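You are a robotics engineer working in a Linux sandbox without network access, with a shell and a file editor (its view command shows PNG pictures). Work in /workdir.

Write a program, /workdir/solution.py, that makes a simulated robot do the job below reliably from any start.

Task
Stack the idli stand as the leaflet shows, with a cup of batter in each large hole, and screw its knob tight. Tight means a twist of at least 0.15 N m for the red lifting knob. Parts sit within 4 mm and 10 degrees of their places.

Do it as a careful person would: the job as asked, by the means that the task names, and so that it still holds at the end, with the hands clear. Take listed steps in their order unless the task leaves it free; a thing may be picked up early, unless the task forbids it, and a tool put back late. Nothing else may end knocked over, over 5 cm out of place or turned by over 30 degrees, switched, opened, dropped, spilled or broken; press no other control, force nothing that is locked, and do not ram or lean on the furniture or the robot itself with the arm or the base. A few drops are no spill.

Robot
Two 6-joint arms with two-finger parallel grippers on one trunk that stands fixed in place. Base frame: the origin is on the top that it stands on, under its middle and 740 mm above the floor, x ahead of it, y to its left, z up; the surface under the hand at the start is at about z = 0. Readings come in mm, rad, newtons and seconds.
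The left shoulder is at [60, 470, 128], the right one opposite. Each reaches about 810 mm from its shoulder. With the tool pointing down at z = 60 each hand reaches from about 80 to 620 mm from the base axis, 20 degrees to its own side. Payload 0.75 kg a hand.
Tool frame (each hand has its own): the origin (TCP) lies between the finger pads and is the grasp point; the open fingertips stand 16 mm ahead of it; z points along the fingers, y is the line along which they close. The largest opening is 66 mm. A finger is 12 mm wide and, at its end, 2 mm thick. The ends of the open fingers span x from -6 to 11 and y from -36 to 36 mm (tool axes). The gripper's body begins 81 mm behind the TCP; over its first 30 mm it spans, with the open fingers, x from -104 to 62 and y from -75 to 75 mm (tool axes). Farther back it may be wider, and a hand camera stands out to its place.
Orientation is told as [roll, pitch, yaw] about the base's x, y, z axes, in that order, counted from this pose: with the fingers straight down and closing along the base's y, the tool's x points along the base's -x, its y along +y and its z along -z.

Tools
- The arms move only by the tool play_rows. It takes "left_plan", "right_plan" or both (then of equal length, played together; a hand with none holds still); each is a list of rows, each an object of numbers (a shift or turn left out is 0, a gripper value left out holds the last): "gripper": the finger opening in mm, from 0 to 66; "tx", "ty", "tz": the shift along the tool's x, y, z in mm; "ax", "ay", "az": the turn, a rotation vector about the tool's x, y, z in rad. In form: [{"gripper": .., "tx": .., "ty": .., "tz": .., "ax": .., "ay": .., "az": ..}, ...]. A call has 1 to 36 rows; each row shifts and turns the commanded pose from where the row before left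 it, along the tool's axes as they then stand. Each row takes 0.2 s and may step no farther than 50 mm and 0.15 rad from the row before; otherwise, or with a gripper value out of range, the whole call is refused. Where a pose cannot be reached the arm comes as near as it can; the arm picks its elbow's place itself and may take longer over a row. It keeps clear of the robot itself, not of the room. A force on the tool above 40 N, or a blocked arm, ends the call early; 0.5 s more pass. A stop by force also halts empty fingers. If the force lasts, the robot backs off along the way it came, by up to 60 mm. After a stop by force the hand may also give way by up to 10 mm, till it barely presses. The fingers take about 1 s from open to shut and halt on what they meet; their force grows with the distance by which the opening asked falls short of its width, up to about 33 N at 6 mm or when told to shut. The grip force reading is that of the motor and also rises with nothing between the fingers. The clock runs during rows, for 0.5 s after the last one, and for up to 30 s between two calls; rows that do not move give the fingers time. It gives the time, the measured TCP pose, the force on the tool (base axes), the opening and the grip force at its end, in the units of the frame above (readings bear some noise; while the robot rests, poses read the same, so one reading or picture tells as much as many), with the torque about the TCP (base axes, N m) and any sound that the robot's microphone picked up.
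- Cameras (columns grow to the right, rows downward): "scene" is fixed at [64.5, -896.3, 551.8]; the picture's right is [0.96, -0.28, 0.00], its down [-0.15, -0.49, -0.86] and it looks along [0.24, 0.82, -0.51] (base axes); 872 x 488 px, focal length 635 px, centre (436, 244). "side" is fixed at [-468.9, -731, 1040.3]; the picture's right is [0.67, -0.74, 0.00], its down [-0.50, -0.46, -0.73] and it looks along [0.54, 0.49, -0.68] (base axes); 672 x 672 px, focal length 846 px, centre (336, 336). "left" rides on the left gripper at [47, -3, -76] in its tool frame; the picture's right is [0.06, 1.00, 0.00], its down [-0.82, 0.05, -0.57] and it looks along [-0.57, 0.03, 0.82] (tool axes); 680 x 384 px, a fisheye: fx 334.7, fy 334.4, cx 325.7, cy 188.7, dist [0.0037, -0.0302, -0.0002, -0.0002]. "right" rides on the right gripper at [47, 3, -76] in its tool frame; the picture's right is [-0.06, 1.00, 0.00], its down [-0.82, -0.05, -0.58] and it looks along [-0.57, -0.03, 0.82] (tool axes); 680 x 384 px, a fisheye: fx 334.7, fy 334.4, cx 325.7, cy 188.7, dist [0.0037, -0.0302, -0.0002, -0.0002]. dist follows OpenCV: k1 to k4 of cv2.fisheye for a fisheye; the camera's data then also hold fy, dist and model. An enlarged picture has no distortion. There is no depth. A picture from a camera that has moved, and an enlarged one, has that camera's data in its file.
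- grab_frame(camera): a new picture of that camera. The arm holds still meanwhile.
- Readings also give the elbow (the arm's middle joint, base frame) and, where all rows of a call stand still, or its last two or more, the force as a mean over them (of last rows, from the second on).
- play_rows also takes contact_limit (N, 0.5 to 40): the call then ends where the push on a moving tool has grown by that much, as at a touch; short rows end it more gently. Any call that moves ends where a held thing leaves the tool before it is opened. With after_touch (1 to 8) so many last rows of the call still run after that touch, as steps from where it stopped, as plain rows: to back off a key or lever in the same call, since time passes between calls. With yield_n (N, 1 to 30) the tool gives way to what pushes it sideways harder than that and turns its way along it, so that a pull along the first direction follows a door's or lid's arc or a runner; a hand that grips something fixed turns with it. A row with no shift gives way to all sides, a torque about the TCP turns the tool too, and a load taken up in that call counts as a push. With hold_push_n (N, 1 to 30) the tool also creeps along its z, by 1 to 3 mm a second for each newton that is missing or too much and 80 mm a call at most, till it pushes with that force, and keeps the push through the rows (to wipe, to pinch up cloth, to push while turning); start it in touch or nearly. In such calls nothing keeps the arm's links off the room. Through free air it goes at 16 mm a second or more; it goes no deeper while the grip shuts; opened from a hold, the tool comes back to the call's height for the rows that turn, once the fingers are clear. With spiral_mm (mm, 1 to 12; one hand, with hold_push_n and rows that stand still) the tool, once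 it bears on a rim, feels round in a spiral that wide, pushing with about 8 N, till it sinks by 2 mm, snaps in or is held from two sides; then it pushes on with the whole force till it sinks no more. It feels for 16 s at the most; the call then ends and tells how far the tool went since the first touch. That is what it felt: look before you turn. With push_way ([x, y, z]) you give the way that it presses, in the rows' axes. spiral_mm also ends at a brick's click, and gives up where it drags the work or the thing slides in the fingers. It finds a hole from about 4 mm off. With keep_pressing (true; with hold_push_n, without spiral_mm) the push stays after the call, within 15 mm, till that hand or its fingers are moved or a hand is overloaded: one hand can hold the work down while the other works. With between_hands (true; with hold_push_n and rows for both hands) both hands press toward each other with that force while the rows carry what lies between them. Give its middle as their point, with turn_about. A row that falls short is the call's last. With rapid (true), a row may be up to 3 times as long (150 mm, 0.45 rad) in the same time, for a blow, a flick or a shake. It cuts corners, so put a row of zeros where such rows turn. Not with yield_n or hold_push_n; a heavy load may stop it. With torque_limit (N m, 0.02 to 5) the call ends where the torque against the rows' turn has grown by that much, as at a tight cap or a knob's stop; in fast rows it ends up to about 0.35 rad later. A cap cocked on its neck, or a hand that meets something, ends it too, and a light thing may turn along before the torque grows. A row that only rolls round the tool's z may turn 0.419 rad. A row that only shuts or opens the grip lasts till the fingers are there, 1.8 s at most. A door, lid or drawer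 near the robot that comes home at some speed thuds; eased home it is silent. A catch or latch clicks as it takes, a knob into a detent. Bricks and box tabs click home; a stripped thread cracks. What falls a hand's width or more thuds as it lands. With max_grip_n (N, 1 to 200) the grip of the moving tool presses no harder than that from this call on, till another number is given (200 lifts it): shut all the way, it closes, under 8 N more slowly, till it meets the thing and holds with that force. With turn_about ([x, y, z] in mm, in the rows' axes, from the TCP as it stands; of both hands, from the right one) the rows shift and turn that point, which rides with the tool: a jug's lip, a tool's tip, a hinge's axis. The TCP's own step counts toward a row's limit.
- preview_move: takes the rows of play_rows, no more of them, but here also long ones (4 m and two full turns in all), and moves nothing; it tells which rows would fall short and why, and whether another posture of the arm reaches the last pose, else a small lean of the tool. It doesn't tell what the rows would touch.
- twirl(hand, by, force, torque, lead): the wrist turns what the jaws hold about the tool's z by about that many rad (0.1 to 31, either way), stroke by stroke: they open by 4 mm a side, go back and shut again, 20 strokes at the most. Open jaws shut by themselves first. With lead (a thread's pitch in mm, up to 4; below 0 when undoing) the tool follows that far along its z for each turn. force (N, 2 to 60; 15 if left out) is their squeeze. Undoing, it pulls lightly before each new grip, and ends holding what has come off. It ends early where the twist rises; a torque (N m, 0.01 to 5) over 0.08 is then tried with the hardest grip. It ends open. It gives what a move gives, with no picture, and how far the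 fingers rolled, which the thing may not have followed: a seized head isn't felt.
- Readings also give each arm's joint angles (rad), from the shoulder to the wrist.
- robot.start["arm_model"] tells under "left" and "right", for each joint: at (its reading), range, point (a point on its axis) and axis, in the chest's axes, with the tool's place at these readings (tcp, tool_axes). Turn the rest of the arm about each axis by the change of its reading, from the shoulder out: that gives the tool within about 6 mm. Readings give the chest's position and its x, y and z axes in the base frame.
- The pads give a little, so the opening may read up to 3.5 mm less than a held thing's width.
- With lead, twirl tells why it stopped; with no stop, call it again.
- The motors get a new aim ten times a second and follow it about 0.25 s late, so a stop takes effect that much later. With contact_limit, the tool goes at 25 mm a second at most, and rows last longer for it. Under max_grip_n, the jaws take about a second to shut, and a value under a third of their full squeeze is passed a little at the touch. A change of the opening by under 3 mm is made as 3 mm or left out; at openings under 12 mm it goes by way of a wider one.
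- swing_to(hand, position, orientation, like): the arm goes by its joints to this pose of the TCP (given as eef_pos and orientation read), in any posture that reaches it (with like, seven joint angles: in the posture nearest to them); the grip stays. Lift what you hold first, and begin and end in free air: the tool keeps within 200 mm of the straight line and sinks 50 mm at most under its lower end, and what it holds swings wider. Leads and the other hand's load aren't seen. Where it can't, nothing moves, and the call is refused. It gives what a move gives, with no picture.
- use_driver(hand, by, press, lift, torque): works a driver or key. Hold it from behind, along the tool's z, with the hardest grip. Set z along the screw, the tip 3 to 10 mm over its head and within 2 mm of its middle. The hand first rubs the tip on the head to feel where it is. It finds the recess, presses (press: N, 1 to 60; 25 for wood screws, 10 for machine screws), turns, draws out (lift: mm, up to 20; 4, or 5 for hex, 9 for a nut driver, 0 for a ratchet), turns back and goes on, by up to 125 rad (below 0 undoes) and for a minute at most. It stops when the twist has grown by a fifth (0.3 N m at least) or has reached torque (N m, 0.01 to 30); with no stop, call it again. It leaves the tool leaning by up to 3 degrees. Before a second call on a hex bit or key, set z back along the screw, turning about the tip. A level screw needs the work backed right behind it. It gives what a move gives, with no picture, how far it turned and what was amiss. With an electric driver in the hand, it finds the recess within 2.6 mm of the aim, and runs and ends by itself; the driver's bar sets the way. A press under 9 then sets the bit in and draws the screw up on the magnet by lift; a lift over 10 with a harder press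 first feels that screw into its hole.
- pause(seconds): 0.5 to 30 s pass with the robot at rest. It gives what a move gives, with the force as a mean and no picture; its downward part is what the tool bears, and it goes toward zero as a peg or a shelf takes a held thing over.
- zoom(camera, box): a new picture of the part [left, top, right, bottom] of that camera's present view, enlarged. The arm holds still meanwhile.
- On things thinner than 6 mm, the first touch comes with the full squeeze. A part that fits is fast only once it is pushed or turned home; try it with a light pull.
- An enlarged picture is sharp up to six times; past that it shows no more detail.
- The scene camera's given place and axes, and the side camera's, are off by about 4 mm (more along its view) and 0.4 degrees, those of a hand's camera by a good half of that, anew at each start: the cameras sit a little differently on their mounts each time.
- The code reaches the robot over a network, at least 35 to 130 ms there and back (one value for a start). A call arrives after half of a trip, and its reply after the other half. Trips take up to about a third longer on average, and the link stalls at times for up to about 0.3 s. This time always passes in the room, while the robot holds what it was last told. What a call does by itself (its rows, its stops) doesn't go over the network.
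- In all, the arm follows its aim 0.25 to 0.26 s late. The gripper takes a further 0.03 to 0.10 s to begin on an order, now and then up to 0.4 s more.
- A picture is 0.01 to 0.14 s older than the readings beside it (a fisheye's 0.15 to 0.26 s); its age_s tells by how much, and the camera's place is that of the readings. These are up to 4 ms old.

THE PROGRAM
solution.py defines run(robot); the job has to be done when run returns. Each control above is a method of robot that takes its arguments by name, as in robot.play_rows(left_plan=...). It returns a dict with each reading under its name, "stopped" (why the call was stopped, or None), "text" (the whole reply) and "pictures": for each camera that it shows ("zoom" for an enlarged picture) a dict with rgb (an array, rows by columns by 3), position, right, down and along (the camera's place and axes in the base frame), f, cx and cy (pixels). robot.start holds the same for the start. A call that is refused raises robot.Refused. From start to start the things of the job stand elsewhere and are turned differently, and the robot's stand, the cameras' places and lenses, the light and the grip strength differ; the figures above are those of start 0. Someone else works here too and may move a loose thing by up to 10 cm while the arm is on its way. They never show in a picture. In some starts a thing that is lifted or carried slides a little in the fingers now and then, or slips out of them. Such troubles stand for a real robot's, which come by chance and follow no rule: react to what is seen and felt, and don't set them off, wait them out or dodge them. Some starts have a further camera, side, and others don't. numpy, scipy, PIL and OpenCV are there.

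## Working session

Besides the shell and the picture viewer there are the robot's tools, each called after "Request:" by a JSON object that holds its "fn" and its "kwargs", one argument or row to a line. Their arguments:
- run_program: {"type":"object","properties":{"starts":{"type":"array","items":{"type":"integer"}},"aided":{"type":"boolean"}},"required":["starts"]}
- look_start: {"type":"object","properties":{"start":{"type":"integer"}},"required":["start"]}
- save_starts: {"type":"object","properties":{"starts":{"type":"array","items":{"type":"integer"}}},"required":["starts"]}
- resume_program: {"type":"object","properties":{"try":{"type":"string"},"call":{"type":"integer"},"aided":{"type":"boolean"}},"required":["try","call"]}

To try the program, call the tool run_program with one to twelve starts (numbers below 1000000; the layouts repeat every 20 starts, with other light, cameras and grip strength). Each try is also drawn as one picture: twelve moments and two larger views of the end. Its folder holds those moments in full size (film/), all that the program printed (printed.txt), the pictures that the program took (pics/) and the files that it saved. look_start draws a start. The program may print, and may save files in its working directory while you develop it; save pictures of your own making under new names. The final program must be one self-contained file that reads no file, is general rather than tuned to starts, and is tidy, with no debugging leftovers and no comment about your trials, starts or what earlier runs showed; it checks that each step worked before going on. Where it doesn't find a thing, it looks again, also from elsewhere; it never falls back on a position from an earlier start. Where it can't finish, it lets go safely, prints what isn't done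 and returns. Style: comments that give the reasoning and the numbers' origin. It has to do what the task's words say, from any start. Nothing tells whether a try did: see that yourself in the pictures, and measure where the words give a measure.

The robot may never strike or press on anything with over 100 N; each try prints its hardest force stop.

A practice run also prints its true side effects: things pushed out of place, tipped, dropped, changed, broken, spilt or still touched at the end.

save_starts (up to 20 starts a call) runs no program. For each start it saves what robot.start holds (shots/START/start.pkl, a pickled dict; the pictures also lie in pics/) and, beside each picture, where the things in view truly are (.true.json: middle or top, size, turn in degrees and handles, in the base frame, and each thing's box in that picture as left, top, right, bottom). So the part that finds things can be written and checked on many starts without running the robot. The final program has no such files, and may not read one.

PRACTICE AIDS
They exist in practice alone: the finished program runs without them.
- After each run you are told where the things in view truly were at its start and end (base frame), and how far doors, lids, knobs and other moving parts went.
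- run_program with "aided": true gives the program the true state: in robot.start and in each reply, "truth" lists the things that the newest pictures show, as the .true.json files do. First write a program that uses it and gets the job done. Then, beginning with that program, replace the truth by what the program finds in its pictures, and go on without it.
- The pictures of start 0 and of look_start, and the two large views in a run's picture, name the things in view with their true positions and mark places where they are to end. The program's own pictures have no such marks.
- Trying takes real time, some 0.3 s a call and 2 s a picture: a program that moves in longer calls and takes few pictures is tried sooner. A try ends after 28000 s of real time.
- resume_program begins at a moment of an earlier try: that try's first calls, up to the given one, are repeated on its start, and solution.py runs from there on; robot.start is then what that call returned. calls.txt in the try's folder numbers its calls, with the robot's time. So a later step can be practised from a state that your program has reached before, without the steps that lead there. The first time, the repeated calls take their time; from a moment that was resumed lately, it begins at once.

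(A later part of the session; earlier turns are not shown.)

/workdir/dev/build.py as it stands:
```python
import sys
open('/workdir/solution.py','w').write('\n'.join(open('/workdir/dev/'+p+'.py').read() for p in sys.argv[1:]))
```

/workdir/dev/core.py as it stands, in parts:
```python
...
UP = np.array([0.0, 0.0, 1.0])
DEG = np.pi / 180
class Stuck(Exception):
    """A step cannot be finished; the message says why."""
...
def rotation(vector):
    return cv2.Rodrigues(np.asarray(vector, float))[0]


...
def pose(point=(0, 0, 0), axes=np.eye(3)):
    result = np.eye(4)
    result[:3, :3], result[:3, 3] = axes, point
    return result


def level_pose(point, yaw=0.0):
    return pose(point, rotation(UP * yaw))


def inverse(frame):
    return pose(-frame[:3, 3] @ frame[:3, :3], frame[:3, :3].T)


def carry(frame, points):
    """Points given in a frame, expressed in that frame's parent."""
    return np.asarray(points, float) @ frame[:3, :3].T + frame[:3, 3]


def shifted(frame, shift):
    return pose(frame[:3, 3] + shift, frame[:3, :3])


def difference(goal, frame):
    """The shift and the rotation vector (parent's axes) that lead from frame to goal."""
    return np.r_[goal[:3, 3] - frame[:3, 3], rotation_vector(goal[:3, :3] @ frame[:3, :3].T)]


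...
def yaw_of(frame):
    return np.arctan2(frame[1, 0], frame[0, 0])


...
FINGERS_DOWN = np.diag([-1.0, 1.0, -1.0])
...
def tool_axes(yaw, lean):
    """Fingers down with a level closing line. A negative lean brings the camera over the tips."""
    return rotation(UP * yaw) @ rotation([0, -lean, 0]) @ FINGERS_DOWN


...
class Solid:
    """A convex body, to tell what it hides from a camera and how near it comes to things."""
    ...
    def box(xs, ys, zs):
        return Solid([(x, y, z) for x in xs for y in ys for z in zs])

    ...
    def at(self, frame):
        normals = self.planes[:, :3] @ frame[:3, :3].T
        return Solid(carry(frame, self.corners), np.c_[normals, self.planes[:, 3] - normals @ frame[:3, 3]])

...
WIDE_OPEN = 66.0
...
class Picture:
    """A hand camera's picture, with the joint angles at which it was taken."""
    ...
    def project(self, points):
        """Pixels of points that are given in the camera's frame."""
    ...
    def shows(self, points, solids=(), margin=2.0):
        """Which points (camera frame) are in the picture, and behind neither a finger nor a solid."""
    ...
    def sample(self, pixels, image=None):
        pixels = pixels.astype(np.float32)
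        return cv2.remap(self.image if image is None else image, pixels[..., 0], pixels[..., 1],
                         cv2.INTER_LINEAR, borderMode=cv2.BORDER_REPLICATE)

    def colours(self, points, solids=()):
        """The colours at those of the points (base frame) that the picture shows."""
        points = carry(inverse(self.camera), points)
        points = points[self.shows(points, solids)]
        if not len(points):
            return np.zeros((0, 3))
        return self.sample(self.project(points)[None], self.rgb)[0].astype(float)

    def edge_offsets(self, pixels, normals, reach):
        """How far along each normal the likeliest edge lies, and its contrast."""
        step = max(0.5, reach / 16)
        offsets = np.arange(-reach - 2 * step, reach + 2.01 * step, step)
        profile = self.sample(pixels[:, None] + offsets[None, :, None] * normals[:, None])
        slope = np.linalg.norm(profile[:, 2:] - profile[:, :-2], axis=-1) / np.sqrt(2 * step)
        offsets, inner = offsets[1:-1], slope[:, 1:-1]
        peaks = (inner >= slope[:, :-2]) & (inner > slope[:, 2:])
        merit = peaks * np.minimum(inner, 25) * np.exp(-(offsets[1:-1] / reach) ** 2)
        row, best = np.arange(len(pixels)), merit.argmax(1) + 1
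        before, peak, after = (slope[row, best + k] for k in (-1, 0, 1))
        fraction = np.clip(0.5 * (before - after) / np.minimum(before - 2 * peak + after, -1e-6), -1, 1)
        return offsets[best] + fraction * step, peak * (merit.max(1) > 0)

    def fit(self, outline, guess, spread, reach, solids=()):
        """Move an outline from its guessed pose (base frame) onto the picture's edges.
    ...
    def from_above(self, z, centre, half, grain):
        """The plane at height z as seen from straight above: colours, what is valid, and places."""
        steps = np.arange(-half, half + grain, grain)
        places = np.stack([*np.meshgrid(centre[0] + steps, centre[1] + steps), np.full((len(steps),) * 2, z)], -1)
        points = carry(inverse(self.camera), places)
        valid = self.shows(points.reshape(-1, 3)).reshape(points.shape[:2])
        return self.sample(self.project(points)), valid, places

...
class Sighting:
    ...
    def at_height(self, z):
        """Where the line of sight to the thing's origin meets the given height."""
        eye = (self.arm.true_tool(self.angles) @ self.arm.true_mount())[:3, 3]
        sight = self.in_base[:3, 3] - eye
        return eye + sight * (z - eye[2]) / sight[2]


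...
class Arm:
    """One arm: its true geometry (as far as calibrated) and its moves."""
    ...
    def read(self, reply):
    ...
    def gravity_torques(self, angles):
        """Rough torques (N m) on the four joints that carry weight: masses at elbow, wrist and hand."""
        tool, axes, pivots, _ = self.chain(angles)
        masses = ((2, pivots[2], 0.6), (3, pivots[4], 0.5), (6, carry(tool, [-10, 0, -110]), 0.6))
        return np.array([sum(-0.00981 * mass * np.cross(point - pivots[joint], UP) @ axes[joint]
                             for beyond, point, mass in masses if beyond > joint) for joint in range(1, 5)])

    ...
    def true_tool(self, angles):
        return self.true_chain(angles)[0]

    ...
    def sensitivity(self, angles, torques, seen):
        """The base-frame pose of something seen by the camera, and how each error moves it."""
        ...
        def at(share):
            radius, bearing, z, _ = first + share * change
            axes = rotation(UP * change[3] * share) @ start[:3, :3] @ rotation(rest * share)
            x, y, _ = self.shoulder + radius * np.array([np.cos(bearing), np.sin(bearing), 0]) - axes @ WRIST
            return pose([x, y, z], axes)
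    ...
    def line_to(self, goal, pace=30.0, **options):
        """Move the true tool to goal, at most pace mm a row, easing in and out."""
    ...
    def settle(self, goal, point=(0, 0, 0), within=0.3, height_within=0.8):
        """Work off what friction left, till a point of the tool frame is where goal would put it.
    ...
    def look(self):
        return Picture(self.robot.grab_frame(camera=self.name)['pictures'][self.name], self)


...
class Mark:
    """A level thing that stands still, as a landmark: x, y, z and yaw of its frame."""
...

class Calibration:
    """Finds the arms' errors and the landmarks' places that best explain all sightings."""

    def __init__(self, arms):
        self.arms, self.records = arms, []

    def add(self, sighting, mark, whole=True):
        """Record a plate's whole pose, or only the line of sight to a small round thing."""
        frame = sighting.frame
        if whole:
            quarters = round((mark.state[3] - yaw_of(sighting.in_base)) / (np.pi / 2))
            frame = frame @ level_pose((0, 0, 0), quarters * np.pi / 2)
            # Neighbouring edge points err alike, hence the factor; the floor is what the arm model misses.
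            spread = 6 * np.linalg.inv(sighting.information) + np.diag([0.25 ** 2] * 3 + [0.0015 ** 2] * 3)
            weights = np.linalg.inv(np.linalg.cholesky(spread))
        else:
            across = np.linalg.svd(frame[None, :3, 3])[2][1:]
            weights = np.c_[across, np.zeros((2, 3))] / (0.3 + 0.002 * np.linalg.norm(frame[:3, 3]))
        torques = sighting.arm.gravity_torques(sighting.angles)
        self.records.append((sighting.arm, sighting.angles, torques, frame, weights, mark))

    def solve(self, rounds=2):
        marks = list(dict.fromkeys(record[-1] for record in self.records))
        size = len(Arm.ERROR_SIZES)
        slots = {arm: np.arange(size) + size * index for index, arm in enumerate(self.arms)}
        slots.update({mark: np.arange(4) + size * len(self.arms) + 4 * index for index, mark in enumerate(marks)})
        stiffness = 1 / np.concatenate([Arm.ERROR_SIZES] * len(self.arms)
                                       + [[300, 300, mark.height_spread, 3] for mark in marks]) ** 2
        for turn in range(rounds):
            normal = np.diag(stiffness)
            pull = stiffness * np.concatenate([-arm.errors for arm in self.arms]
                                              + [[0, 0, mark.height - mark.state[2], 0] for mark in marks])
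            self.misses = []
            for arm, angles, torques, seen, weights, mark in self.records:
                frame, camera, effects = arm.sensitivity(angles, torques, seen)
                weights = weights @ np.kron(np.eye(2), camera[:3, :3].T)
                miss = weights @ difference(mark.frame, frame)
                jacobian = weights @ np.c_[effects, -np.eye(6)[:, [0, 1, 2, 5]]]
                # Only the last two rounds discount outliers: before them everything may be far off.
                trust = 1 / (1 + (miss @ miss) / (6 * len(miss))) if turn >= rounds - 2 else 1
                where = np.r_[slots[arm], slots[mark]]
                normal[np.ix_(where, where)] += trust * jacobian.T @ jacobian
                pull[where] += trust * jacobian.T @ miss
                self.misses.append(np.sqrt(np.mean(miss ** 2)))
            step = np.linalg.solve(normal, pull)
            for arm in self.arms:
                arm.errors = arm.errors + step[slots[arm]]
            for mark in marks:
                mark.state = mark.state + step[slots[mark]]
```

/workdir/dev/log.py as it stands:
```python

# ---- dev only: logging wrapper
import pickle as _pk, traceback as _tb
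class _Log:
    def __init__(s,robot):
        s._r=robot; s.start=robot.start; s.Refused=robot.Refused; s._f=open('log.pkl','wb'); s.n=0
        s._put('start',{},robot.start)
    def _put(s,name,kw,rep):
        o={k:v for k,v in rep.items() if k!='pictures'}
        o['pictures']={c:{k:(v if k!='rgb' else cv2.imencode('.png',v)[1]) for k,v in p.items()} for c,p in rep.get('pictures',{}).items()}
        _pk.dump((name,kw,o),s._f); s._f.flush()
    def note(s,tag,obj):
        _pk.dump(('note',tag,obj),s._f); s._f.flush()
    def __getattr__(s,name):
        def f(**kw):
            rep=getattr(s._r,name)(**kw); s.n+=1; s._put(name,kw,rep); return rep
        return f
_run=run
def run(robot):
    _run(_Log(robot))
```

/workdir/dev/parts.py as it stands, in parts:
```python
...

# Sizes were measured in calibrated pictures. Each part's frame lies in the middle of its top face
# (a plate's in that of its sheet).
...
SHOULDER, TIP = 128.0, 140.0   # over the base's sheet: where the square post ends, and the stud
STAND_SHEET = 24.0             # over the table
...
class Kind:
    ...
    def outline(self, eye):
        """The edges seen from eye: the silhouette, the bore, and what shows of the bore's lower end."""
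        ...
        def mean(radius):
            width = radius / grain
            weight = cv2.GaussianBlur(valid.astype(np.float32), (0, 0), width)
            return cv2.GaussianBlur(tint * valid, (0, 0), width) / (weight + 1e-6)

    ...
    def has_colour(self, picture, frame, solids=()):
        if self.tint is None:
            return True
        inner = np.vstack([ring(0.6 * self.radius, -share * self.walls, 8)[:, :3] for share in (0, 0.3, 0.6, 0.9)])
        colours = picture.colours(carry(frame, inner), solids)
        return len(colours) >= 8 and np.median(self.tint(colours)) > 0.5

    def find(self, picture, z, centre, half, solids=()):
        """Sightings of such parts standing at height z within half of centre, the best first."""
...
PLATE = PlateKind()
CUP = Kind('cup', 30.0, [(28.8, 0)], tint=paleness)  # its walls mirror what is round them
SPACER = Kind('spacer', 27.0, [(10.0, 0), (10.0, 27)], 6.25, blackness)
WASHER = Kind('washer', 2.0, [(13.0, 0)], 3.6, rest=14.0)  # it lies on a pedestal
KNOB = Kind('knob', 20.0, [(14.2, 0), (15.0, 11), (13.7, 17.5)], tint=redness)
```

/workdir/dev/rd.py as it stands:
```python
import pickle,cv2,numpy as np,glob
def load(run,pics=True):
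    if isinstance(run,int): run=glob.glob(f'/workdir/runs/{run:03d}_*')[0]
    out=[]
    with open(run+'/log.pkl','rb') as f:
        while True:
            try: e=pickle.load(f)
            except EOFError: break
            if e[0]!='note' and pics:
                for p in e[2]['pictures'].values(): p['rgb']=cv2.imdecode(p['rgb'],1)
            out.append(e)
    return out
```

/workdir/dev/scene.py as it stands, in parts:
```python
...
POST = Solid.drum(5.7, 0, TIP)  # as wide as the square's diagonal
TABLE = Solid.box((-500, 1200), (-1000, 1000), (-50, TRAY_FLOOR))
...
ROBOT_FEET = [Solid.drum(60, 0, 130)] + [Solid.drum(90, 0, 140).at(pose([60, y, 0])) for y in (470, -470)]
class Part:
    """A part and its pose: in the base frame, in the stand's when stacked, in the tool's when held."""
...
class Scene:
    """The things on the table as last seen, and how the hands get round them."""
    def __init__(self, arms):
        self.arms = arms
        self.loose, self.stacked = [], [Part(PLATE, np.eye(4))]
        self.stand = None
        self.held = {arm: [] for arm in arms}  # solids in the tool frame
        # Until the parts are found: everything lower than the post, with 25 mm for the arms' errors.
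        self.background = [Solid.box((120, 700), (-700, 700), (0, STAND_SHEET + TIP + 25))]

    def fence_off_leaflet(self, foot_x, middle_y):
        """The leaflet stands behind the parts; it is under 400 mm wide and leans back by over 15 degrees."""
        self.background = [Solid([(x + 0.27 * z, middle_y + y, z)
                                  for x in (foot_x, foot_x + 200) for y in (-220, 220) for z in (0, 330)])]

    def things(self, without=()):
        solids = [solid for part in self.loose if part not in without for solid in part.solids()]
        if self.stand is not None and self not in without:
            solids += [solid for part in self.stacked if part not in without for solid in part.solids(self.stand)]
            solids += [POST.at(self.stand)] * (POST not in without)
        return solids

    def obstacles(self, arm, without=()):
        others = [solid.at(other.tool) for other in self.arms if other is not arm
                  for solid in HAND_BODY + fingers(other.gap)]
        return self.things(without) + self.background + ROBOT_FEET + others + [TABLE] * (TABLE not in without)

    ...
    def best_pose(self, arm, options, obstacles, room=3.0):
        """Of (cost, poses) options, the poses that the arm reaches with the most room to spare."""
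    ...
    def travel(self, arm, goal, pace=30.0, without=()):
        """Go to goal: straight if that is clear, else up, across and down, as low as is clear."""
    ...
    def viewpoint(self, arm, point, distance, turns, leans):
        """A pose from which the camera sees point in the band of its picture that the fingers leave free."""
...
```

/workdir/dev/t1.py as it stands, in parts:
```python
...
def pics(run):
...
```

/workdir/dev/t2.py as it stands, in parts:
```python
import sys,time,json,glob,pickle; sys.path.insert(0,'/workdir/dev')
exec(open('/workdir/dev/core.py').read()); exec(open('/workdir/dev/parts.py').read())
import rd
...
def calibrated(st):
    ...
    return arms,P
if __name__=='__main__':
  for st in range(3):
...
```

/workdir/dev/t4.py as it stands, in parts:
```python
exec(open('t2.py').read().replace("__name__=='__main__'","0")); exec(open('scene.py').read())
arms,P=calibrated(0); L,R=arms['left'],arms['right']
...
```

```bash
cd /workdir/dev; python3 - <<'E'
c=open('core.py').read()
a=c.index("    def colours(self"); b=c.index("    def edge_offsets")
c=c[:a]+'''    def colours(self, points, solids=()):
        """The colours at points (base frame), and which of the points the picture shows."""
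        points = carry(inverse(self.camera), points)
        return self.sample(self.project(points)[None], self.rgb)[0].astype(float), self.shows(points, solids)

'''+c[b:]
c=c.replace("""        valid = self.shows(points.reshape(-1, 3)).reshape(points.shape[:2])
        return self.sample(self.project(points)), valid, places""","""        sparse = points[::3, ::3]
        valid = self.shows(sparse.reshape(-1, 3)).reshape(sparse.shape[:2]).repeat(3, 0).repeat(3, 1)
        return self.sample(self.project(points)), valid[:len(steps), :len(steps)], places""")
open('core.py','w').write(c)
p=open('parts.py').read()
p=p.replace("""        colours = picture.colours(carry(frame, inner), solids)
        return len(colours) >= 8 and np.median(self.tint(colours)) > 0.5""","""        colours, shown = picture.colours(carry(frame, inner), solids)
        return shown.sum() >= 8 and np.median(self.tint(colours[shown])) > 0.5""")
open('parts.py','w').write(p)
s=open('scene.py').read()
s=s.replace("""        self.background = [Solid.box((120, 700), (-700, 700), (0, STAND_SHEET + TIP + 25))]
""","""        self.unknown = [Solid.box((120, 700), (-700, 700), (0, STAND_SHEET + TIP + 25))]
        self.fence_off_leaflet(470, 0)
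""")
s=s.replace("""        self.background = [Solid([(x + 0.27 * z, middle_y + y, z)
                                  for x in (foot_x, foot_x + 200) for y in (-220, 220) for z in (0, 330)])]""",
"""        self.leaflet = Solid([(x + 0.27 * z, middle_y + y, z)
                              for x in (foot_x, foot_x + 200) for y in (-220, 220) for z in (0, 330)])""")
s=s.replace("""        return self.things(without) + self.background + ROBOT_FEET + others + [TABLE] * (TABLE not in without)""",
"""        fixed = self.unknown + ROBOT_FEET + [self.leaflet] + [TABLE] * (TABLE not in without)
        return self.things(without) + others + fixed""")
open('scene.py','w').write(s)
E
cat > survey.py <<'E'

# ---------------------------------------------------------------- finding the parts

class Survey:
    """Looks over the table with the hand cameras, calibrates the arms and lists the parts."""

    def __init__(self, robot, scene):
        self.robot, self.scene, self.arms = robot, scene, scene.arms
        self.calibration = Calibration(self.arms)
        self.plate_marks, self.pictures = [], []

    def park(self, arm):
        """Out of the other hand's way, high over the arm's own tray."""
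        self.scene.travel(arm, pose([arm.shoulder[0] + 190, 0.9 * arm.shoulder[1], 240], FINGERS_DOWN))

    def look_at(self, arm, point, distance, turns=(0, 40, -40), leans=(-18, 0, 15, 30)):
        tool = self.scene.viewpoint(arm, np.asarray(point, float), distance, turns, leans)
        if tool is None:
            return None
        self.scene.travel(arm, tool)
        return arm.look()

    def scan(self, arm, turn=0):
        """Pictures of all that the arm reaches on the table, each place in at least two."""
        inward = -np.sign(arm.shoulder[1])
        for column, bearing in enumerate((0, 27, 54)):
            for radius in (190, 300, 410, 520)[::(-1) ** column]:
                point = arm.shoulder * [1, 1, 0] + rotation(UP * inward * bearing * DEG) @ [radius, 0, 0]
                picture = self.look_at(arm, point, 310, (turn, 0))
                if picture:
                    yield picture

    def calibrate_on_plates(self, picture):
        camera = picture.camera
        for seen in PLATE.find(picture, 14, camera[:3, 3] + 120 * camera[:3, 2], 260):
            if seen.match < 0.8:  # true plates match better; the leaflet's drawings reach 0.73
                continue
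            frame = seen.in_base
            # Two plates are never within 90 mm of each other.
            mark = next((mark for mark in self.plate_marks if np.hypot(*(mark.point - frame[:3, 3])[:2]) < 90), None)
            if mark is None or self.calibration.surprise(seen, mark) > 5:  # new, or it was moved
                self.plate_marks = [other for other in self.plate_marks if other is not mark]
                mark = Mark([*frame[:2, 3], 14], yaw_of(frame), 10)
                self.plate_marks.append(mark)
            self.calibration.add(seen, mark)
            self.calibration.solve(3)

    def agreed(self, kind, pictures):
        """Groups of sightings from different places that put a part on the same spot, the largest first."""
        scene, groups = self.scene, []
        for picture in pictures:
            for seen in kind.find(picture, kind.rest, picture.camera[:3, 3], 260):
                point = seen.at_height(kind.rest)
                if scene.leaflet.distance(point[None])[0] < 0 or np.hypot(*(point - scene.stand[:3, 3])[:2]) < 90:
                    continue
                group = next((group for group in groups if np.linalg.norm(group[0].at_height(kind.rest) - point) < 9), None)
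                groups.append([seen]) if group is None else group.append(seen)
        return sorted((group for group in groups if len(group) > 1), key=lambda group: -sum(seen.match ** 4 for seen in group))

    def first(self):
        scene, calibration = self.scene, self.calibration
        for arm in self.arms:
            self.calibrate_on_plates(Picture(self.robot.start['pictures'][arm.name], arm))
        for arm in self.arms:
            self.park(arm)
        for turn in (0, 50, -50):
            for arm in self.arms:
                for picture in self.scan(arm, turn):
                    self.calibrate_on_plates(picture)
                    self.pictures.append(picture)
                self.park(arm)
            if len(self.plate_marks) >= 3:
                break
        else:
            raise Stuck('the base and its two plates were not all found')
        # The base's sheet stands on feet, 17 mm higher than the plates lie.
        self.plate_marks.sort(key=lambda mark: -mark.point[2])
        for mark, height in zip(self.plate_marks, (STAND_SHEET, PLATE.rest, PLATE.rest)):
            mark.height, mark.height_spread = height, 0.2
        calibration.solve(4)
        scene.stand = self.plate_marks[0].frame
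        scene.fence_off_leaflet(max(mark.point[0] for mark in self.plate_marks) + PLATE.radius, scene.stand[1, 3])
        marks = [(PLATE, mark) for mark in self.plate_marks[1:3]]
        for kind, count in ((CUP, 12), (SPACER, 3), (WASHER, 1), (KNOB, 1)):
            for group in self.agreed(kind, self.pictures)[:count]:
                marks.append((kind, Mark(group[0].at_height(kind.rest), height_spread=0.3)))
                for seen in group:
                    calibration.add(seen, marks[-1][1], whole=False)
        calibration.solve(4)
        scene.stand = self.plate_marks[0].frame
        scene.loose = [Part(kind, mark.frame) for kind, mark in marks]
        scene.unknown = []

    def circle_stand(self, arm, mark):
        """Calibrate on the stand from close by, in postures like those of the work."""
        for turn, lean, distance in ((0, 15, 210), (60, -10, 200), (100, -29, 190), (145, -25, 230),
                                     (30, 0, 250), (-50, -10, 200), (-100, -29, 190), (-145, -25, 230)):
            picture = self.look_at(arm, mark.point, distance, (turn, turn + 15, turn - 15), (lean, lean + 12))
            seen = picture and picture.fit(PLATE.outline, mark.frame, PLATE.spread, 5, [POST.at(mark.frame)])
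            if seen and seen.match > 0.8 and seen.cover > 0.35 and self.calibration.surprise(seen, mark) < 8:
                self.calibration.add(seen, mark)
                self.calibration.solve()
                self.scene.stand = mark.frame

    def free_spot(self, x):
        """The place at this x, nearest to the middle, where the stand's feet stay off the green trays."""
        points = np.array([(x + dx, y, 5.0) for dx in range(-90, 91, 10) for y in range(-220, 221, 3)])
        votes = np.zeros(len(points))
        for picture in self.pictures:
            colours, shown = picture.colours(points, self.scene.things())
            votes += shown * np.sign(colours[:, 1] - colours[:, 0] - 4)
        tray = points[votes > 0]
        spots = np.array([(x, y, STAND_SHEET) for y in range(-80, 81)], float)
        room = np.linalg.norm(spots[:, None, :2] - tray[:, :2], axis=2).min(1, initial=999)
        # The feet stand out to 84 mm. The cups' hand needs more reach than the other, hence the 15.
        return spots[np.argmax(np.minimum(room, 91) - 0.1 * np.abs(spots[:, 1] - 15))]
E
python3 - <<'E'
c=open('/workdir/dev/core.py').read()
a=c.index("class Calibration:")
c=c[:a]+'''class Calibration:
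    """Finds the arms' errors and the landmarks' places that best explain all sightings."""

    def __init__(self, arms):
        self.arms, self.records, self.slots, self.covariance = arms, [], {}, None

    @staticmethod
    def record(sighting, mark, whole):
        """A plate's whole pose, or only the line of sight to a small round thing, with its weights."""
        frame = sighting.frame
        if whole:
            quarters = round((mark.state[3] - yaw_of(sighting.in_base)) / (np.pi / 2))
            frame = frame @ level_pose((0, 0, 0), quarters * np.pi / 2)
            # Neighbouring edge points err alike, hence the factor; the floor is what the arm model misses.
            spread = (6 * np.linalg.inv(sighting.information + 1e-3 * np.eye(6))
                      + np.diag([0.25 ** 2] * 3 + [0.0015 ** 2] * 3))
            weights = np.linalg.inv(np.linalg.cholesky(spread))
        else:
            across = np.linalg.svd(frame[None, :3, 3])[2][1:]
            weights = np.c_[across, np.zeros((2, 3))] / (0.3 + 0.002 * np.linalg.norm(frame[:3, 3]))
        return sighting.arm, sighting.angles, sighting.arm.gravity_torques(sighting.angles), frame, weights, mark

    def add(self, sighting, mark, whole=True):
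        self.records.append(self.record(sighting, mark, whole))

    def linearised(self, arm, angles, torques, seen, weights, mark):
        frame, camera, effects = arm.sensitivity(angles, torques, seen)
        weights = weights @ np.kron(np.eye(2), camera[:3, :3].T)
        jacobian = weights @ np.c_[effects, -np.eye(6)[:, [0, 1, 2, 5]]]
        return weights @ difference(mark.frame, frame), jacobian, np.r_[self.slots[arm], self.slots[mark]]

    def surprise(self, sighting, mark):
        """By how many standard deviations a plate is seen away from where it should be."""
        if mark not in self.slots:
            return 0.0
        miss, jacobian, where = self.linearised(*self.record(sighting, mark, True))
        spread = np.eye(6) + jacobian @ self.covariance[np.ix_(where, where)] @ jacobian.T
        return np.sqrt(miss @ np.linalg.solve(spread, miss) / 6)

    def solve(self, rounds=2):
        marks = list(dict.fromkeys(record[-1] for record in self.records))
        size = len(Arm.ERROR_SIZES)
        self.slots = {arm: np.arange(size) + size * index for index, arm in enumerate(self.arms)}
        self.slots.update({mark: np.arange(4) + size * len(self.arms) + 4 * index for index, mark in enumerate(marks)})
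        stiffness = 1 / np.concatenate([Arm.ERROR_SIZES] * len(self.arms)
                                       + [[300, 300, mark.height_spread, 3] for mark in marks]) ** 2
        for turn in range(rounds):
            normal = np.diag(stiffness)
            pull = stiffness * np.concatenate([-arm.errors for arm in self.arms]
                                              + [[0, 0, mark.height - mark.state[2], 0] for mark in marks])
            for record in self.records:
                miss, jacobian, where = self.linearised(*record)
                # Only the last round discounts outliers: before it everything may be far off.
                trust = 1 / (1 + np.mean(miss ** 2) / 6) if turn == rounds - 1 else 1
                normal[np.ix_(where, where)] += trust * jacobian.T @ jacobian
                pull[where] += trust * jacobian.T @ miss
            self.covariance = np.linalg.inv(normal)
            step = self.covariance @ pull
            for arm in self.arms:
                arm.errors = arm.errors + step[self.slots[arm]]
            for mark in marks:
                mark.state = mark.state + step[self.slots[mark]]
'''
open('/workdir/dev/core.py','w').write(c)
E
cat > job.py <<'E'

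# ---------------------------------------------------------------- the job

def grip_pose(point, yaw, lean, depth=0.0):
    """The tool pose that puts the fingers' lowest corner (depth mm farther along them) on point."""
    axes = tool_axes(yaw, lean)
    corner = [2.5 + 5.5 * np.clip(lean / (29 * DEG), -1, 1) * (depth == 0), 0, 16 - depth]
    return pose(point - axes @ corner, axes)


class Job:
    def __init__(self, robot):
        self.robot = robot
        self.left, self.right = self.arms = [Arm(robot, name) for name in ('left', 'right')]
        self.scene = Scene(self.arms)
        self.survey = Survey(robot, self.scene)

    def bring_stand_near(self):
        scene, arm = self.scene, self.right
        spot = self.survey.free_spot(230)
        print('spot', spot)
        target = level_pose(spot, yaw_of(scene.stand))
        options = []
        for quarter, lean in itertools.product(range(4), (-29, 20, 30, 40, 50, 60)):
            grip = grip_pose(UP * 95, quarter * np.pi / 2, lean * DEG, 10)
            back = grip @ pose([0, 0, -45])
            options.append((abs(lean) / 10, [scene.stand @ back, scene.stand @ grip, shifted(scene.stand @ grip, UP * 15),
                                             shifted(target @ grip, UP * 15), target @ back]))
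        back, grip, *_ = scene.best_pose(arm, options, scene.obstacles(arm))
        scene.travel(arm, back)
        seen = arm.look().fit(PLATE.outline, scene.stand, PLATE.spread, 5, [POST.at(scene.stand)])
        print('stand', seen.match, seen.cover, difference(seen.in_base, scene.stand).round(3))
        arm.line_to(grip, 15)
        arm.settle(grip, within=0.7, height_within=2)
        arm.grip(0, 25)
        print('gap', arm.gap)
        held = inverse(arm.tool) @ scene.stand
        arm.line_to(shifted(arm.tool, UP * 15), 8)
        seen = arm.look().fit(PLATE.outline, arm.tool @ held, PLATE.spread, 5, [POST.at(arm.tool @ held)])
        print('held', seen.match, seen.cover, difference(seen.in_base, arm.tool @ held).round(3))
        arm.line_to(shifted(target, UP * 15) @ inverse(held), 15)
        seen = arm.look().fit(PLATE.outline, arm.tool @ held, PLATE.spread, 5, [POST.at(arm.tool @ held)])
        print('held', seen.match, seen.cover, difference(seen.in_base, arm.tool @ held).round(3), difference(seen.in_base, target).round(3))
        arm.line_to(target @ inverse(held), 5)
        print('down', difference(arm.tool @ held, target).round(3))
        arm.grip(WIDE_OPEN)
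        scene.stand = target
        arm.line_to(arm.tool @ pose([0, 0, -45]), 15)
        mark = Mark(spot, yaw_of(target))
        for arm in (self.right, self.left):
            self.survey.circle_stand(arm, mark)
            self.survey.park(arm)
        print('stand at', mark.state)


def run(robot):
    job = Job(robot)
    job.survey.first()
    print(job.scene.stand[:3, 3].round(1), [(part.kind.name, *part.point[:2].round().astype(int).tolist()) for part in job.scene.loose])
    job.bring_stand_near()
    robot.note('job', {arm.name: arm.errors for arm in job.arms})
    cal = job.survey.calibration
    print(np.array([np.sqrt(np.mean(cal.linearised(*r)[0] ** 2)) for r in cal.records if len(r[4]) == 6]).round(1))
    print(np.percentile([np.sqrt(np.mean(cal.linearised(*r)[0] ** 2)) for r in cal.records if len(r[4]) == 2], [50, 90, 100]).round(1))
E
cat >> log.py <<'E'
np.set_printoptions(suppress=True,linewidth=200)
E
cd ..; python3 dev/build.py core parts scene survey job log; python3 -c "import ast;ast.parse(open('solution.py').read())"
```

```text
(no output)
```

Request:
{"fn": "run_program", "kwargs": {
  "starts": [0]
}}

```text
start 0: the program ran to its end; ended at 238 s after 120 calls; force stops 0; side effects: none; picture: runs/007_start0/film.png
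truly, at the start (base frame, mm): idli stand base middle [398.0, 4.0, 82.0], turned -93.0 degrees; idli cup middle [244.0, 471.0, 19.0], turned -91.0 degrees; idli cup middle [243.0, 379.0, 19.0], turned -91.0 degrees; idli cup middle [241.0, 287.0, 19.0], turned -91.0 degrees; idli cup middle [240.0, 195.0, 19.0], turned -91.0 degrees; black spacer middle [248.0, -154.0, 18.0], turned -89.0 degrees; holed idli plate middle [422.0, -210.0, 13.0], turned -89.0 degrees; idli cup middle [349.0, 469.0, 19.0], turned -91.0 degrees; idli cup middle [348.0, 378.0, 19.0], turned -91.0 degrees; idli cup middle [346.0, 286.0, 19.0], turned -91.0 degrees; idli cup middle [345.0, 194.0, 19.0], turned -91.0 degrees; black spacer middle [249.0, -209.0, 18.0], turned -89.0 degrees; holed idli plate middle [290.0, -400.0, 13.0], turned -89.0 degrees; idli cup middle [454.0, 468.0, 19.0], turned -91.0 degrees; idli cup middle [453.0, 376.0, 19.0], turned -91.0 degrees; idli cup middle [451.0, 284.0, 19.0], turned -91.0 degrees
truly, at the end (base frame, mm): idli stand base middle [230.0, 18.0, 82.0], turned -94.0 degrees; idli cup middle [244.0, 471.0, 19.0], turned -91.0 degrees; idli cup middle [243.0, 379.0, 19.0], turned -91.0 degrees; idli cup middle [241.0, 287.0, 19.0], turned -91.0 degrees; idli cup middle [240.0, 195.0, 19.0], turned -91.0 degrees; black spacer middle [248.0, -154.0, 18.0], turned -89.0 degrees; holed idli plate middle [422.0, -210.0, 13.0], turned -89.0 degrees; idli cup middle [349.0, 469.0, 19.0], turned -91.0 degrees; idli cup middle [348.0, 378.0, 19.0], turned -91.0 degrees; idli cup middle [346.0, 286.0, 19.0], turned -91.0 degrees; idli cup middle [345.0, 194.0, 19.0], turned -91.0 degrees; black spacer middle [249.0, -209.0, 18.0], turned -89.0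 degrees; holed idli plate middle [290.0, -400.0, 13.0], turned -89.0 degrees; idli cup middle [454.0, 468.0, 19.0], turned -91.0 degrees; idli cup middle [453.0, 376.0, 19.0], turned -91.0 degrees; idli cup middle [451.0, 284.0, 19.0], turned -91.0 degrees
[400.3   5.4  23.9] [('plate', 296, -400), ('plate', 426, -209), ('cup', 347, 286), ('cup', 450, 194), ('cup', 453, 378), ('cup', 241, 195), ('cup', 346, 195), ('cup', 348, 471), ('cup', 453, 470), ('cup', 451, 286), ('cup', 348, 379), ('cup', 242, 287), ('cup', 243, 472), ('cup', 242, 379), ('spacer', 252, -154), ('spacer', 255, -264), ('spacer', 253, -209), ('washer', 467, -357), ('knob', 470, -433)]
spot [230.  15.  24.]
stand 0.9427083333333334 0.49184782608695654 [-0.66   1.078 -0.274 -0.01  -0.004 -0.002]
gap 7.5
held 0.9761904761904762 0.44565217391304346 [ 0.587  0.545  1.169 -0.011 -0.019 -0.012]
held 0.9345238095238095 0.4266304347826087 [ 0.768  0.291  1.675 -0.013 -0.011 -0.008] [ 2.931 -0.147 16.755 -0.013 -0.025 -0.006]
down [ 0.337  2.188  6.41   0.016 -0.011 -0.007]
stand at [232.17703914  17.81597899  23.99053098  -0.05703791]
[0.6 0.5 0.4 0.3 0.3 0.4 0.5 0.3 0.2 0.4 0.6 0.2 0.4 0.3 0.4 0.1 0.3 0.5 0.2 0.5 0.4 0.4 0.6 0.5 1.1 0.5 0.7 1.2 0.5 0.9 0.7 0.6 0.6 0.4 0.7 0.7 0.7]
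[0.4 0.7 3.7]
```

View /workdir/runs/007_start0/film.png

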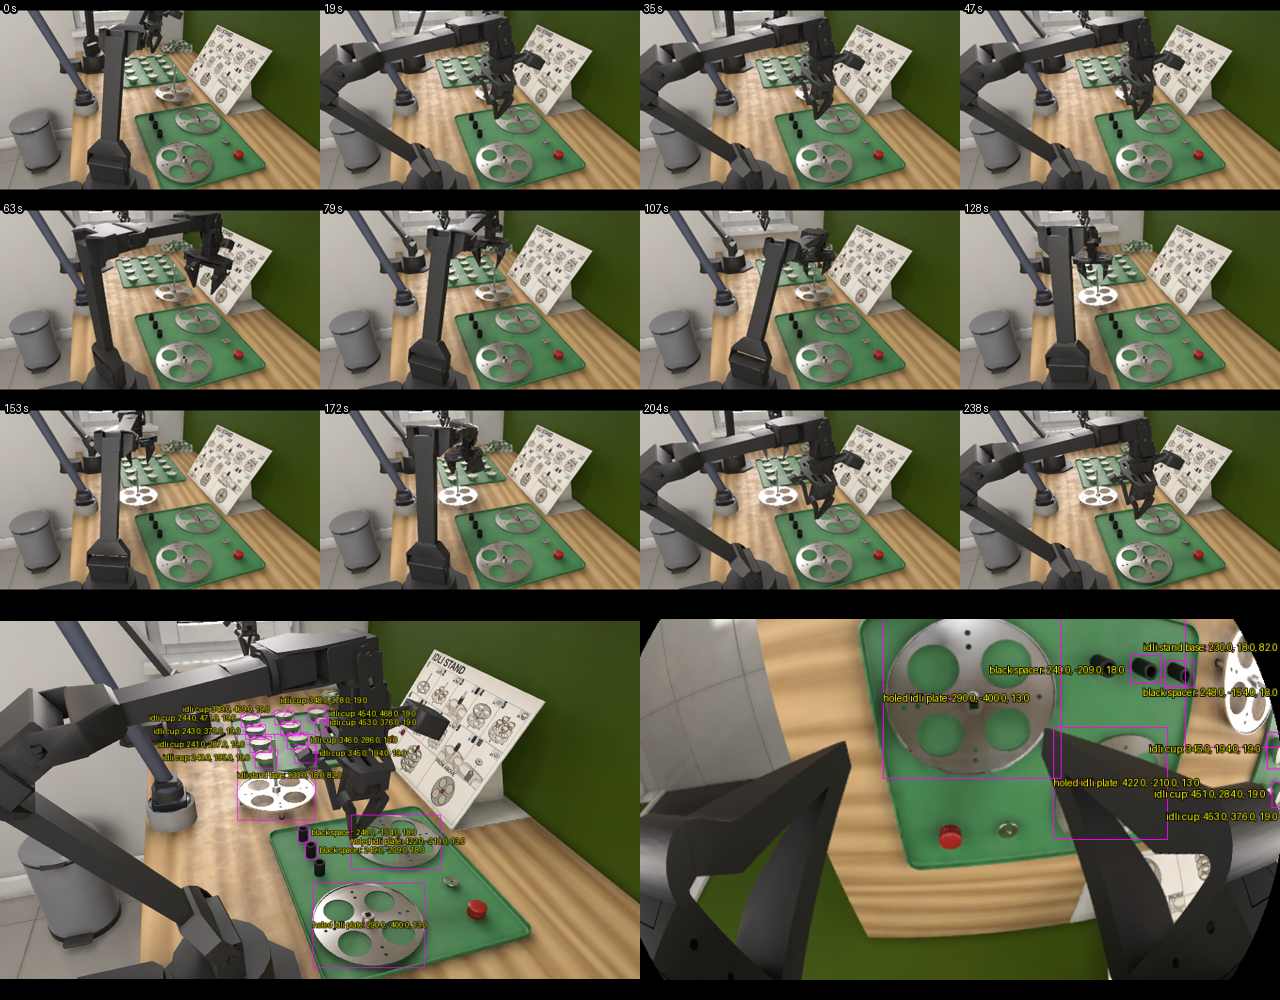

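```bash
cd /workdir
cat > dev/log.py <<'E'

# ---- dev only: logging wrapper
import pickle as _pk, traceback as _tb, time as _tm
np.set_printoptions(suppress=True,linewidth=200)
_LOG=[None]
class _Log:
    def __init__(s,robot):
        s._r=robot; s.start=robot.start; s.Refused=robot.Refused; s._f=open('log.pkl','wb'); s.n=0; _LOG[0]=s
        s._put('start',{},robot.start)
    def _put(s,name,kw,rep):
        o={k:v for k,v in rep.items() if k!='pictures'}; o['n']=s.n
        o['pictures']={c:{k:(v if k!='rgb' else cv2.imencode('.png',v)[1]) for k,v in p.items()} for c,p in rep.get('pictures',{}).items()}
        _pk.dump((name,kw,o),s._f); s._f.flush()
    def note(s,tag,obj):
        _pk.dump(('note',tag,obj),s._f); s._f.flush()
    def __getattr__(s,name):
        def f(**kw):
            rep=getattr(s._r,name)(**kw); s.n+=1; s._put(name,kw,rep); return rep
        return f
_follow=Arm.follow
def _f(s,path,*a,**k):
    q0,l0=s.angles.copy(),s.lead.copy()
    try: return _follow(s,path,*a,**k)
    finally:
        if len(path): _LOG[0].note('follow',dict(n=_LOG[0].n,arm=s.name,q0=q0,goal=path[-1],prev=path[max(len(path)-3,0)],q=s.angles.copy(),l0=l0,l=s.lead.copy(),miss=difference(s.tool,s.true_tool(path[-1])),tool=s.tool,who=[f.name for f in _tb.extract_stack()[-5:-1]]))
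Arm.follow=_f
_look=Arm.look
def _l(s,*a,**k):
    p=_look(s,*a,**k); p.n=_LOG[0].n; _LOG[0].note('look',dict(n=p.n,arm=s.name,errors=s.errors.copy(),gap=s.gap,who=[f.name for f in _tb.extract_stack()[-5:-1]])); return p
Arm.look=_l
_fit=Picture.fit
def _ft(s,outline,guess,spread,reach,solids=()):
    r=_fit(s,outline,guess,spread,reach,solids); who=[f.name for f in _tb.extract_stack()[-4:-1]]
    if 'agreed' not in who and 'calibrate_on_plates' not in who:
        fr=r.frame if r else inverse(s.camera)@guess; X=carry(fr,outline(inverse(fr)[:3,3])[:,:3]); X=X[s.shows(X,solids)] if len(X) else X
        _LOG[0].note('fit',dict(n=getattr(s,'n',0),who=who,guess=guess,base=r and r.in_base,tool=r and r.in_tool,match=r and r.match,cover=r and r.cover,px=s.project(X)))
    return r
Picture.fit=_ft
_print=print
def print(*a,**k):
    _LOG[0].note('print',(_LOG[0].n,' '.join(map(str,a)))); _print(*a,**k)
def dbg(*a):
    _LOG[0].note('print',(_LOG[0].n,' '.join(str(np.round(x,3) if isinstance(x,(float,np.ndarray)) else x) for x in a)))
_run=run
def run(robot):
    _run(_Log(robot))
E
sed -n 55,95p runs/007_start0/calls.txt | cut -c1-150
```

```text
55 104.3 s play_rows
56 105.3 s play_rows
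57 106.3 s play_rows
58 107.3 s play_rows
59 110.1 s play_rows
60 111.2 s play_rows
61 113.0 s play_rows
62 113.1 s grab_frame
63 117.4 s play_rows
64 117.5 s grab_frame
65 120.0 s play_rows
66 121.8 s play_rows
67 122.8 s play_rows
68 125.2 s play_rows
69 127.5 s play_rows
70 127.6 s grab_frame
71 129.6 s play_rows
72 133.5 s play_rows
73 135.7 s play_rows
74 135.8 s grab_frame
75 139.2 s play_rows
76 139.3 s grab_frame
77 142.7 s play_rows
78 142.8 s grab_frame
79 144.8 s play_rows
80 150.3 s play_rows
81 151.7 s play_rows
82 151.8 s grab_frame
83 153.4 s play_rows
84 157.6 s play_rows
85 159.9 s play_rows
86 160.0 s grab_frame
87 162.4 s play_rows
88 165.8 s play_rows
89 168.1 s play_rows
90 168.2 s grab_frame
91 171.6 s play_rows
92 171.7 s grab_frame
93 176.9 s play_rows
94 182.0 s play_rows
95 182.1 s grab_frame
```

```bash
cd /workdir/dev; cat > t3.py <<'E'
exec(open('t2.py').read().replace("__name__=='__main__'","0"))
L=rd.load(6); k=0
for n,kw,r in L:
    if n in('zoom','grab_frame') and k<5:
        k+=1
        for c,d in r['pictures'].items(): print(n,kw,c,d['rgb'].shape,{a:(np.round(b,4).tolist() if not isinstance(b,str) else b) for a,b in d.items() if a!='rgb'})
arms,P=calibrated(0); e={h:a.errors for h,a in arms.items()}
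a2,P2=pics('/workdir/runs/006_start0')
for h in a2: a2[h].errors=e[h]
# compare zoom with preceding fisheye by phase correlation
last=None
for p in P2:
    if p.fisheye is not None: last=p; continue
    h,w=p.rgb.shape[:2]; u,v=np.meshgrid(np.arange(w),np.arange(h)); X=np.dstack([(u-p.centre[0])/p.focal[0],(v-p.centre[1])/p.focal[1],np.ones_like(u)])
    a=last.sample(last.project(X),last.rgb).astype(np.float32).mean(2); b=cv2.GaussianBlur(p.rgb.astype(np.float32).mean(2),(0,0),p.focal[0]/last.focal[0]*.8)
    try: _,M=cv2.findTransformECC(a,b,np.eye(2,3,dtype=np.float32),cv2.MOTION_TRANSLATION,(3,100,1e-6),None,1)
    except Exception as ex: print('x'); continue
    print(round(p.focal[0]/last.focal[0],2),M[:,2],M[:,2]/(p.focal[0]/last.focal[0]),np.abs(p.angles-last.angles).max())
E
python3 t3.py
```

```text
grab_frame {'camera': 'right'} right (384, 680, 3) {'position': [282.7, -401.8, 151.6], 'right': [-0.281, 0.9597, 0.0], 'down': [0.897, 0.2626, 0.3555], 'along': [0.3411, 0.1, -0.9347], 'f': 334.7, 'cx': 325.7, 'cy': 188.7, 'fy': 334.4, 'dist': [0.0037, -0.0302, -0.0002, -0.0002], 'model': 'fisheye', 'age_s': 0.206}
zoom {'camera': 'right', 'box': [265, 25, 405, 165]} zoom (680, 680, 3) {'position': [282.7, -401.8, 151.5], 'right': [-0.281, 0.9597, 0.0], 'down': [0.8971, 0.2626, 0.3555], 'along': [0.3411, 0.0999, -0.9347], 'f': 1434.5, 'cx': 294.0, 'cy': 781.8, 'age_s': 0.203}
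grab_frame {'camera': 'right'} right (384, 680, 3) {'position': [234.4, -275.4, 161.3], 'right': [-0.6612, 0.7502, -0.0026], 'down': [0.6741, 0.5956, 0.4369], 'along': [0.3293, 0.2872, -0.8995], 'f': 334.7, 'cx': 325.7, 'cy': 188.7, 'fy': 334.4, 'dist': [0.0037, -0.0302, -0.0002, -0.0002], 'model': 'fisheye', 'age_s': 0.183}
zoom {'camera': 'right', 'box': [265, 25, 405, 165]} zoom (680, 680, 3) {'position': [234.4, -275.4, 161.3], 'right': [-0.6612, 0.7502, -0.0026], 'down': [0.6741, 0.5956, 0.4369], 'along': [0.3292, 0.2872, -0.8995], 'f': 1434.5, 'cx': 294.0, 'cy': 781.8, 'age_s': 0.214}
grab_frame {'camera': 'right'} right (384, 680, 3) {'position': [156.4, -352.1, 96.8], 'right': [-0.6741, 0.7376, 0.0402], 'down': [0.2055, 0.1351, 0.9693], 'along': [0.7094, 0.6616, -0.2426], 'f': 334.7, 'cx': 325.7, 'cy': 188.7, 'fy': 334.4, 'dist': [0.0037, -0.0302, -0.0002, -0.0002], 'model': 'fisheye', 'age_s': 0.183}
4.29 [2.22 2.62] [0.52 0.61] 0.0003293581318499772
4.29 [2.62 2.07] [0.61 0.48] 3.845167226458612e-05
4.29 [2.89 1.99] [0.67 0.47] 7.74126649570328e-05
4.29 [2.99 3.26] [0.7  0.76] 0.0001860608841178779
4.29 [3.77 5.01] [0.88 1.17] 0.0067436903266315795
4.29 [2.53 2.33] [0.59 0.54] 0.00040529977855552346
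4.29 [2.54 2.02] [0.59 0.47] 0.0037800993247791848
4.29 [3.55 2.67] [0.83 0.62] 4.2115436335921075e-05
4.29 [1.31 1.73] [0.31 0.4 ] 3.894063864728903e-05
3.25 [1.37 2.  ] [0.42 0.62] 0.00018592411684870136
3.25 [3.58 2.3 ] [1.1  0.71] 3.3211932239790576e-05
3.05 [1.84 1.83] [0.6 0.6] 0.0
```

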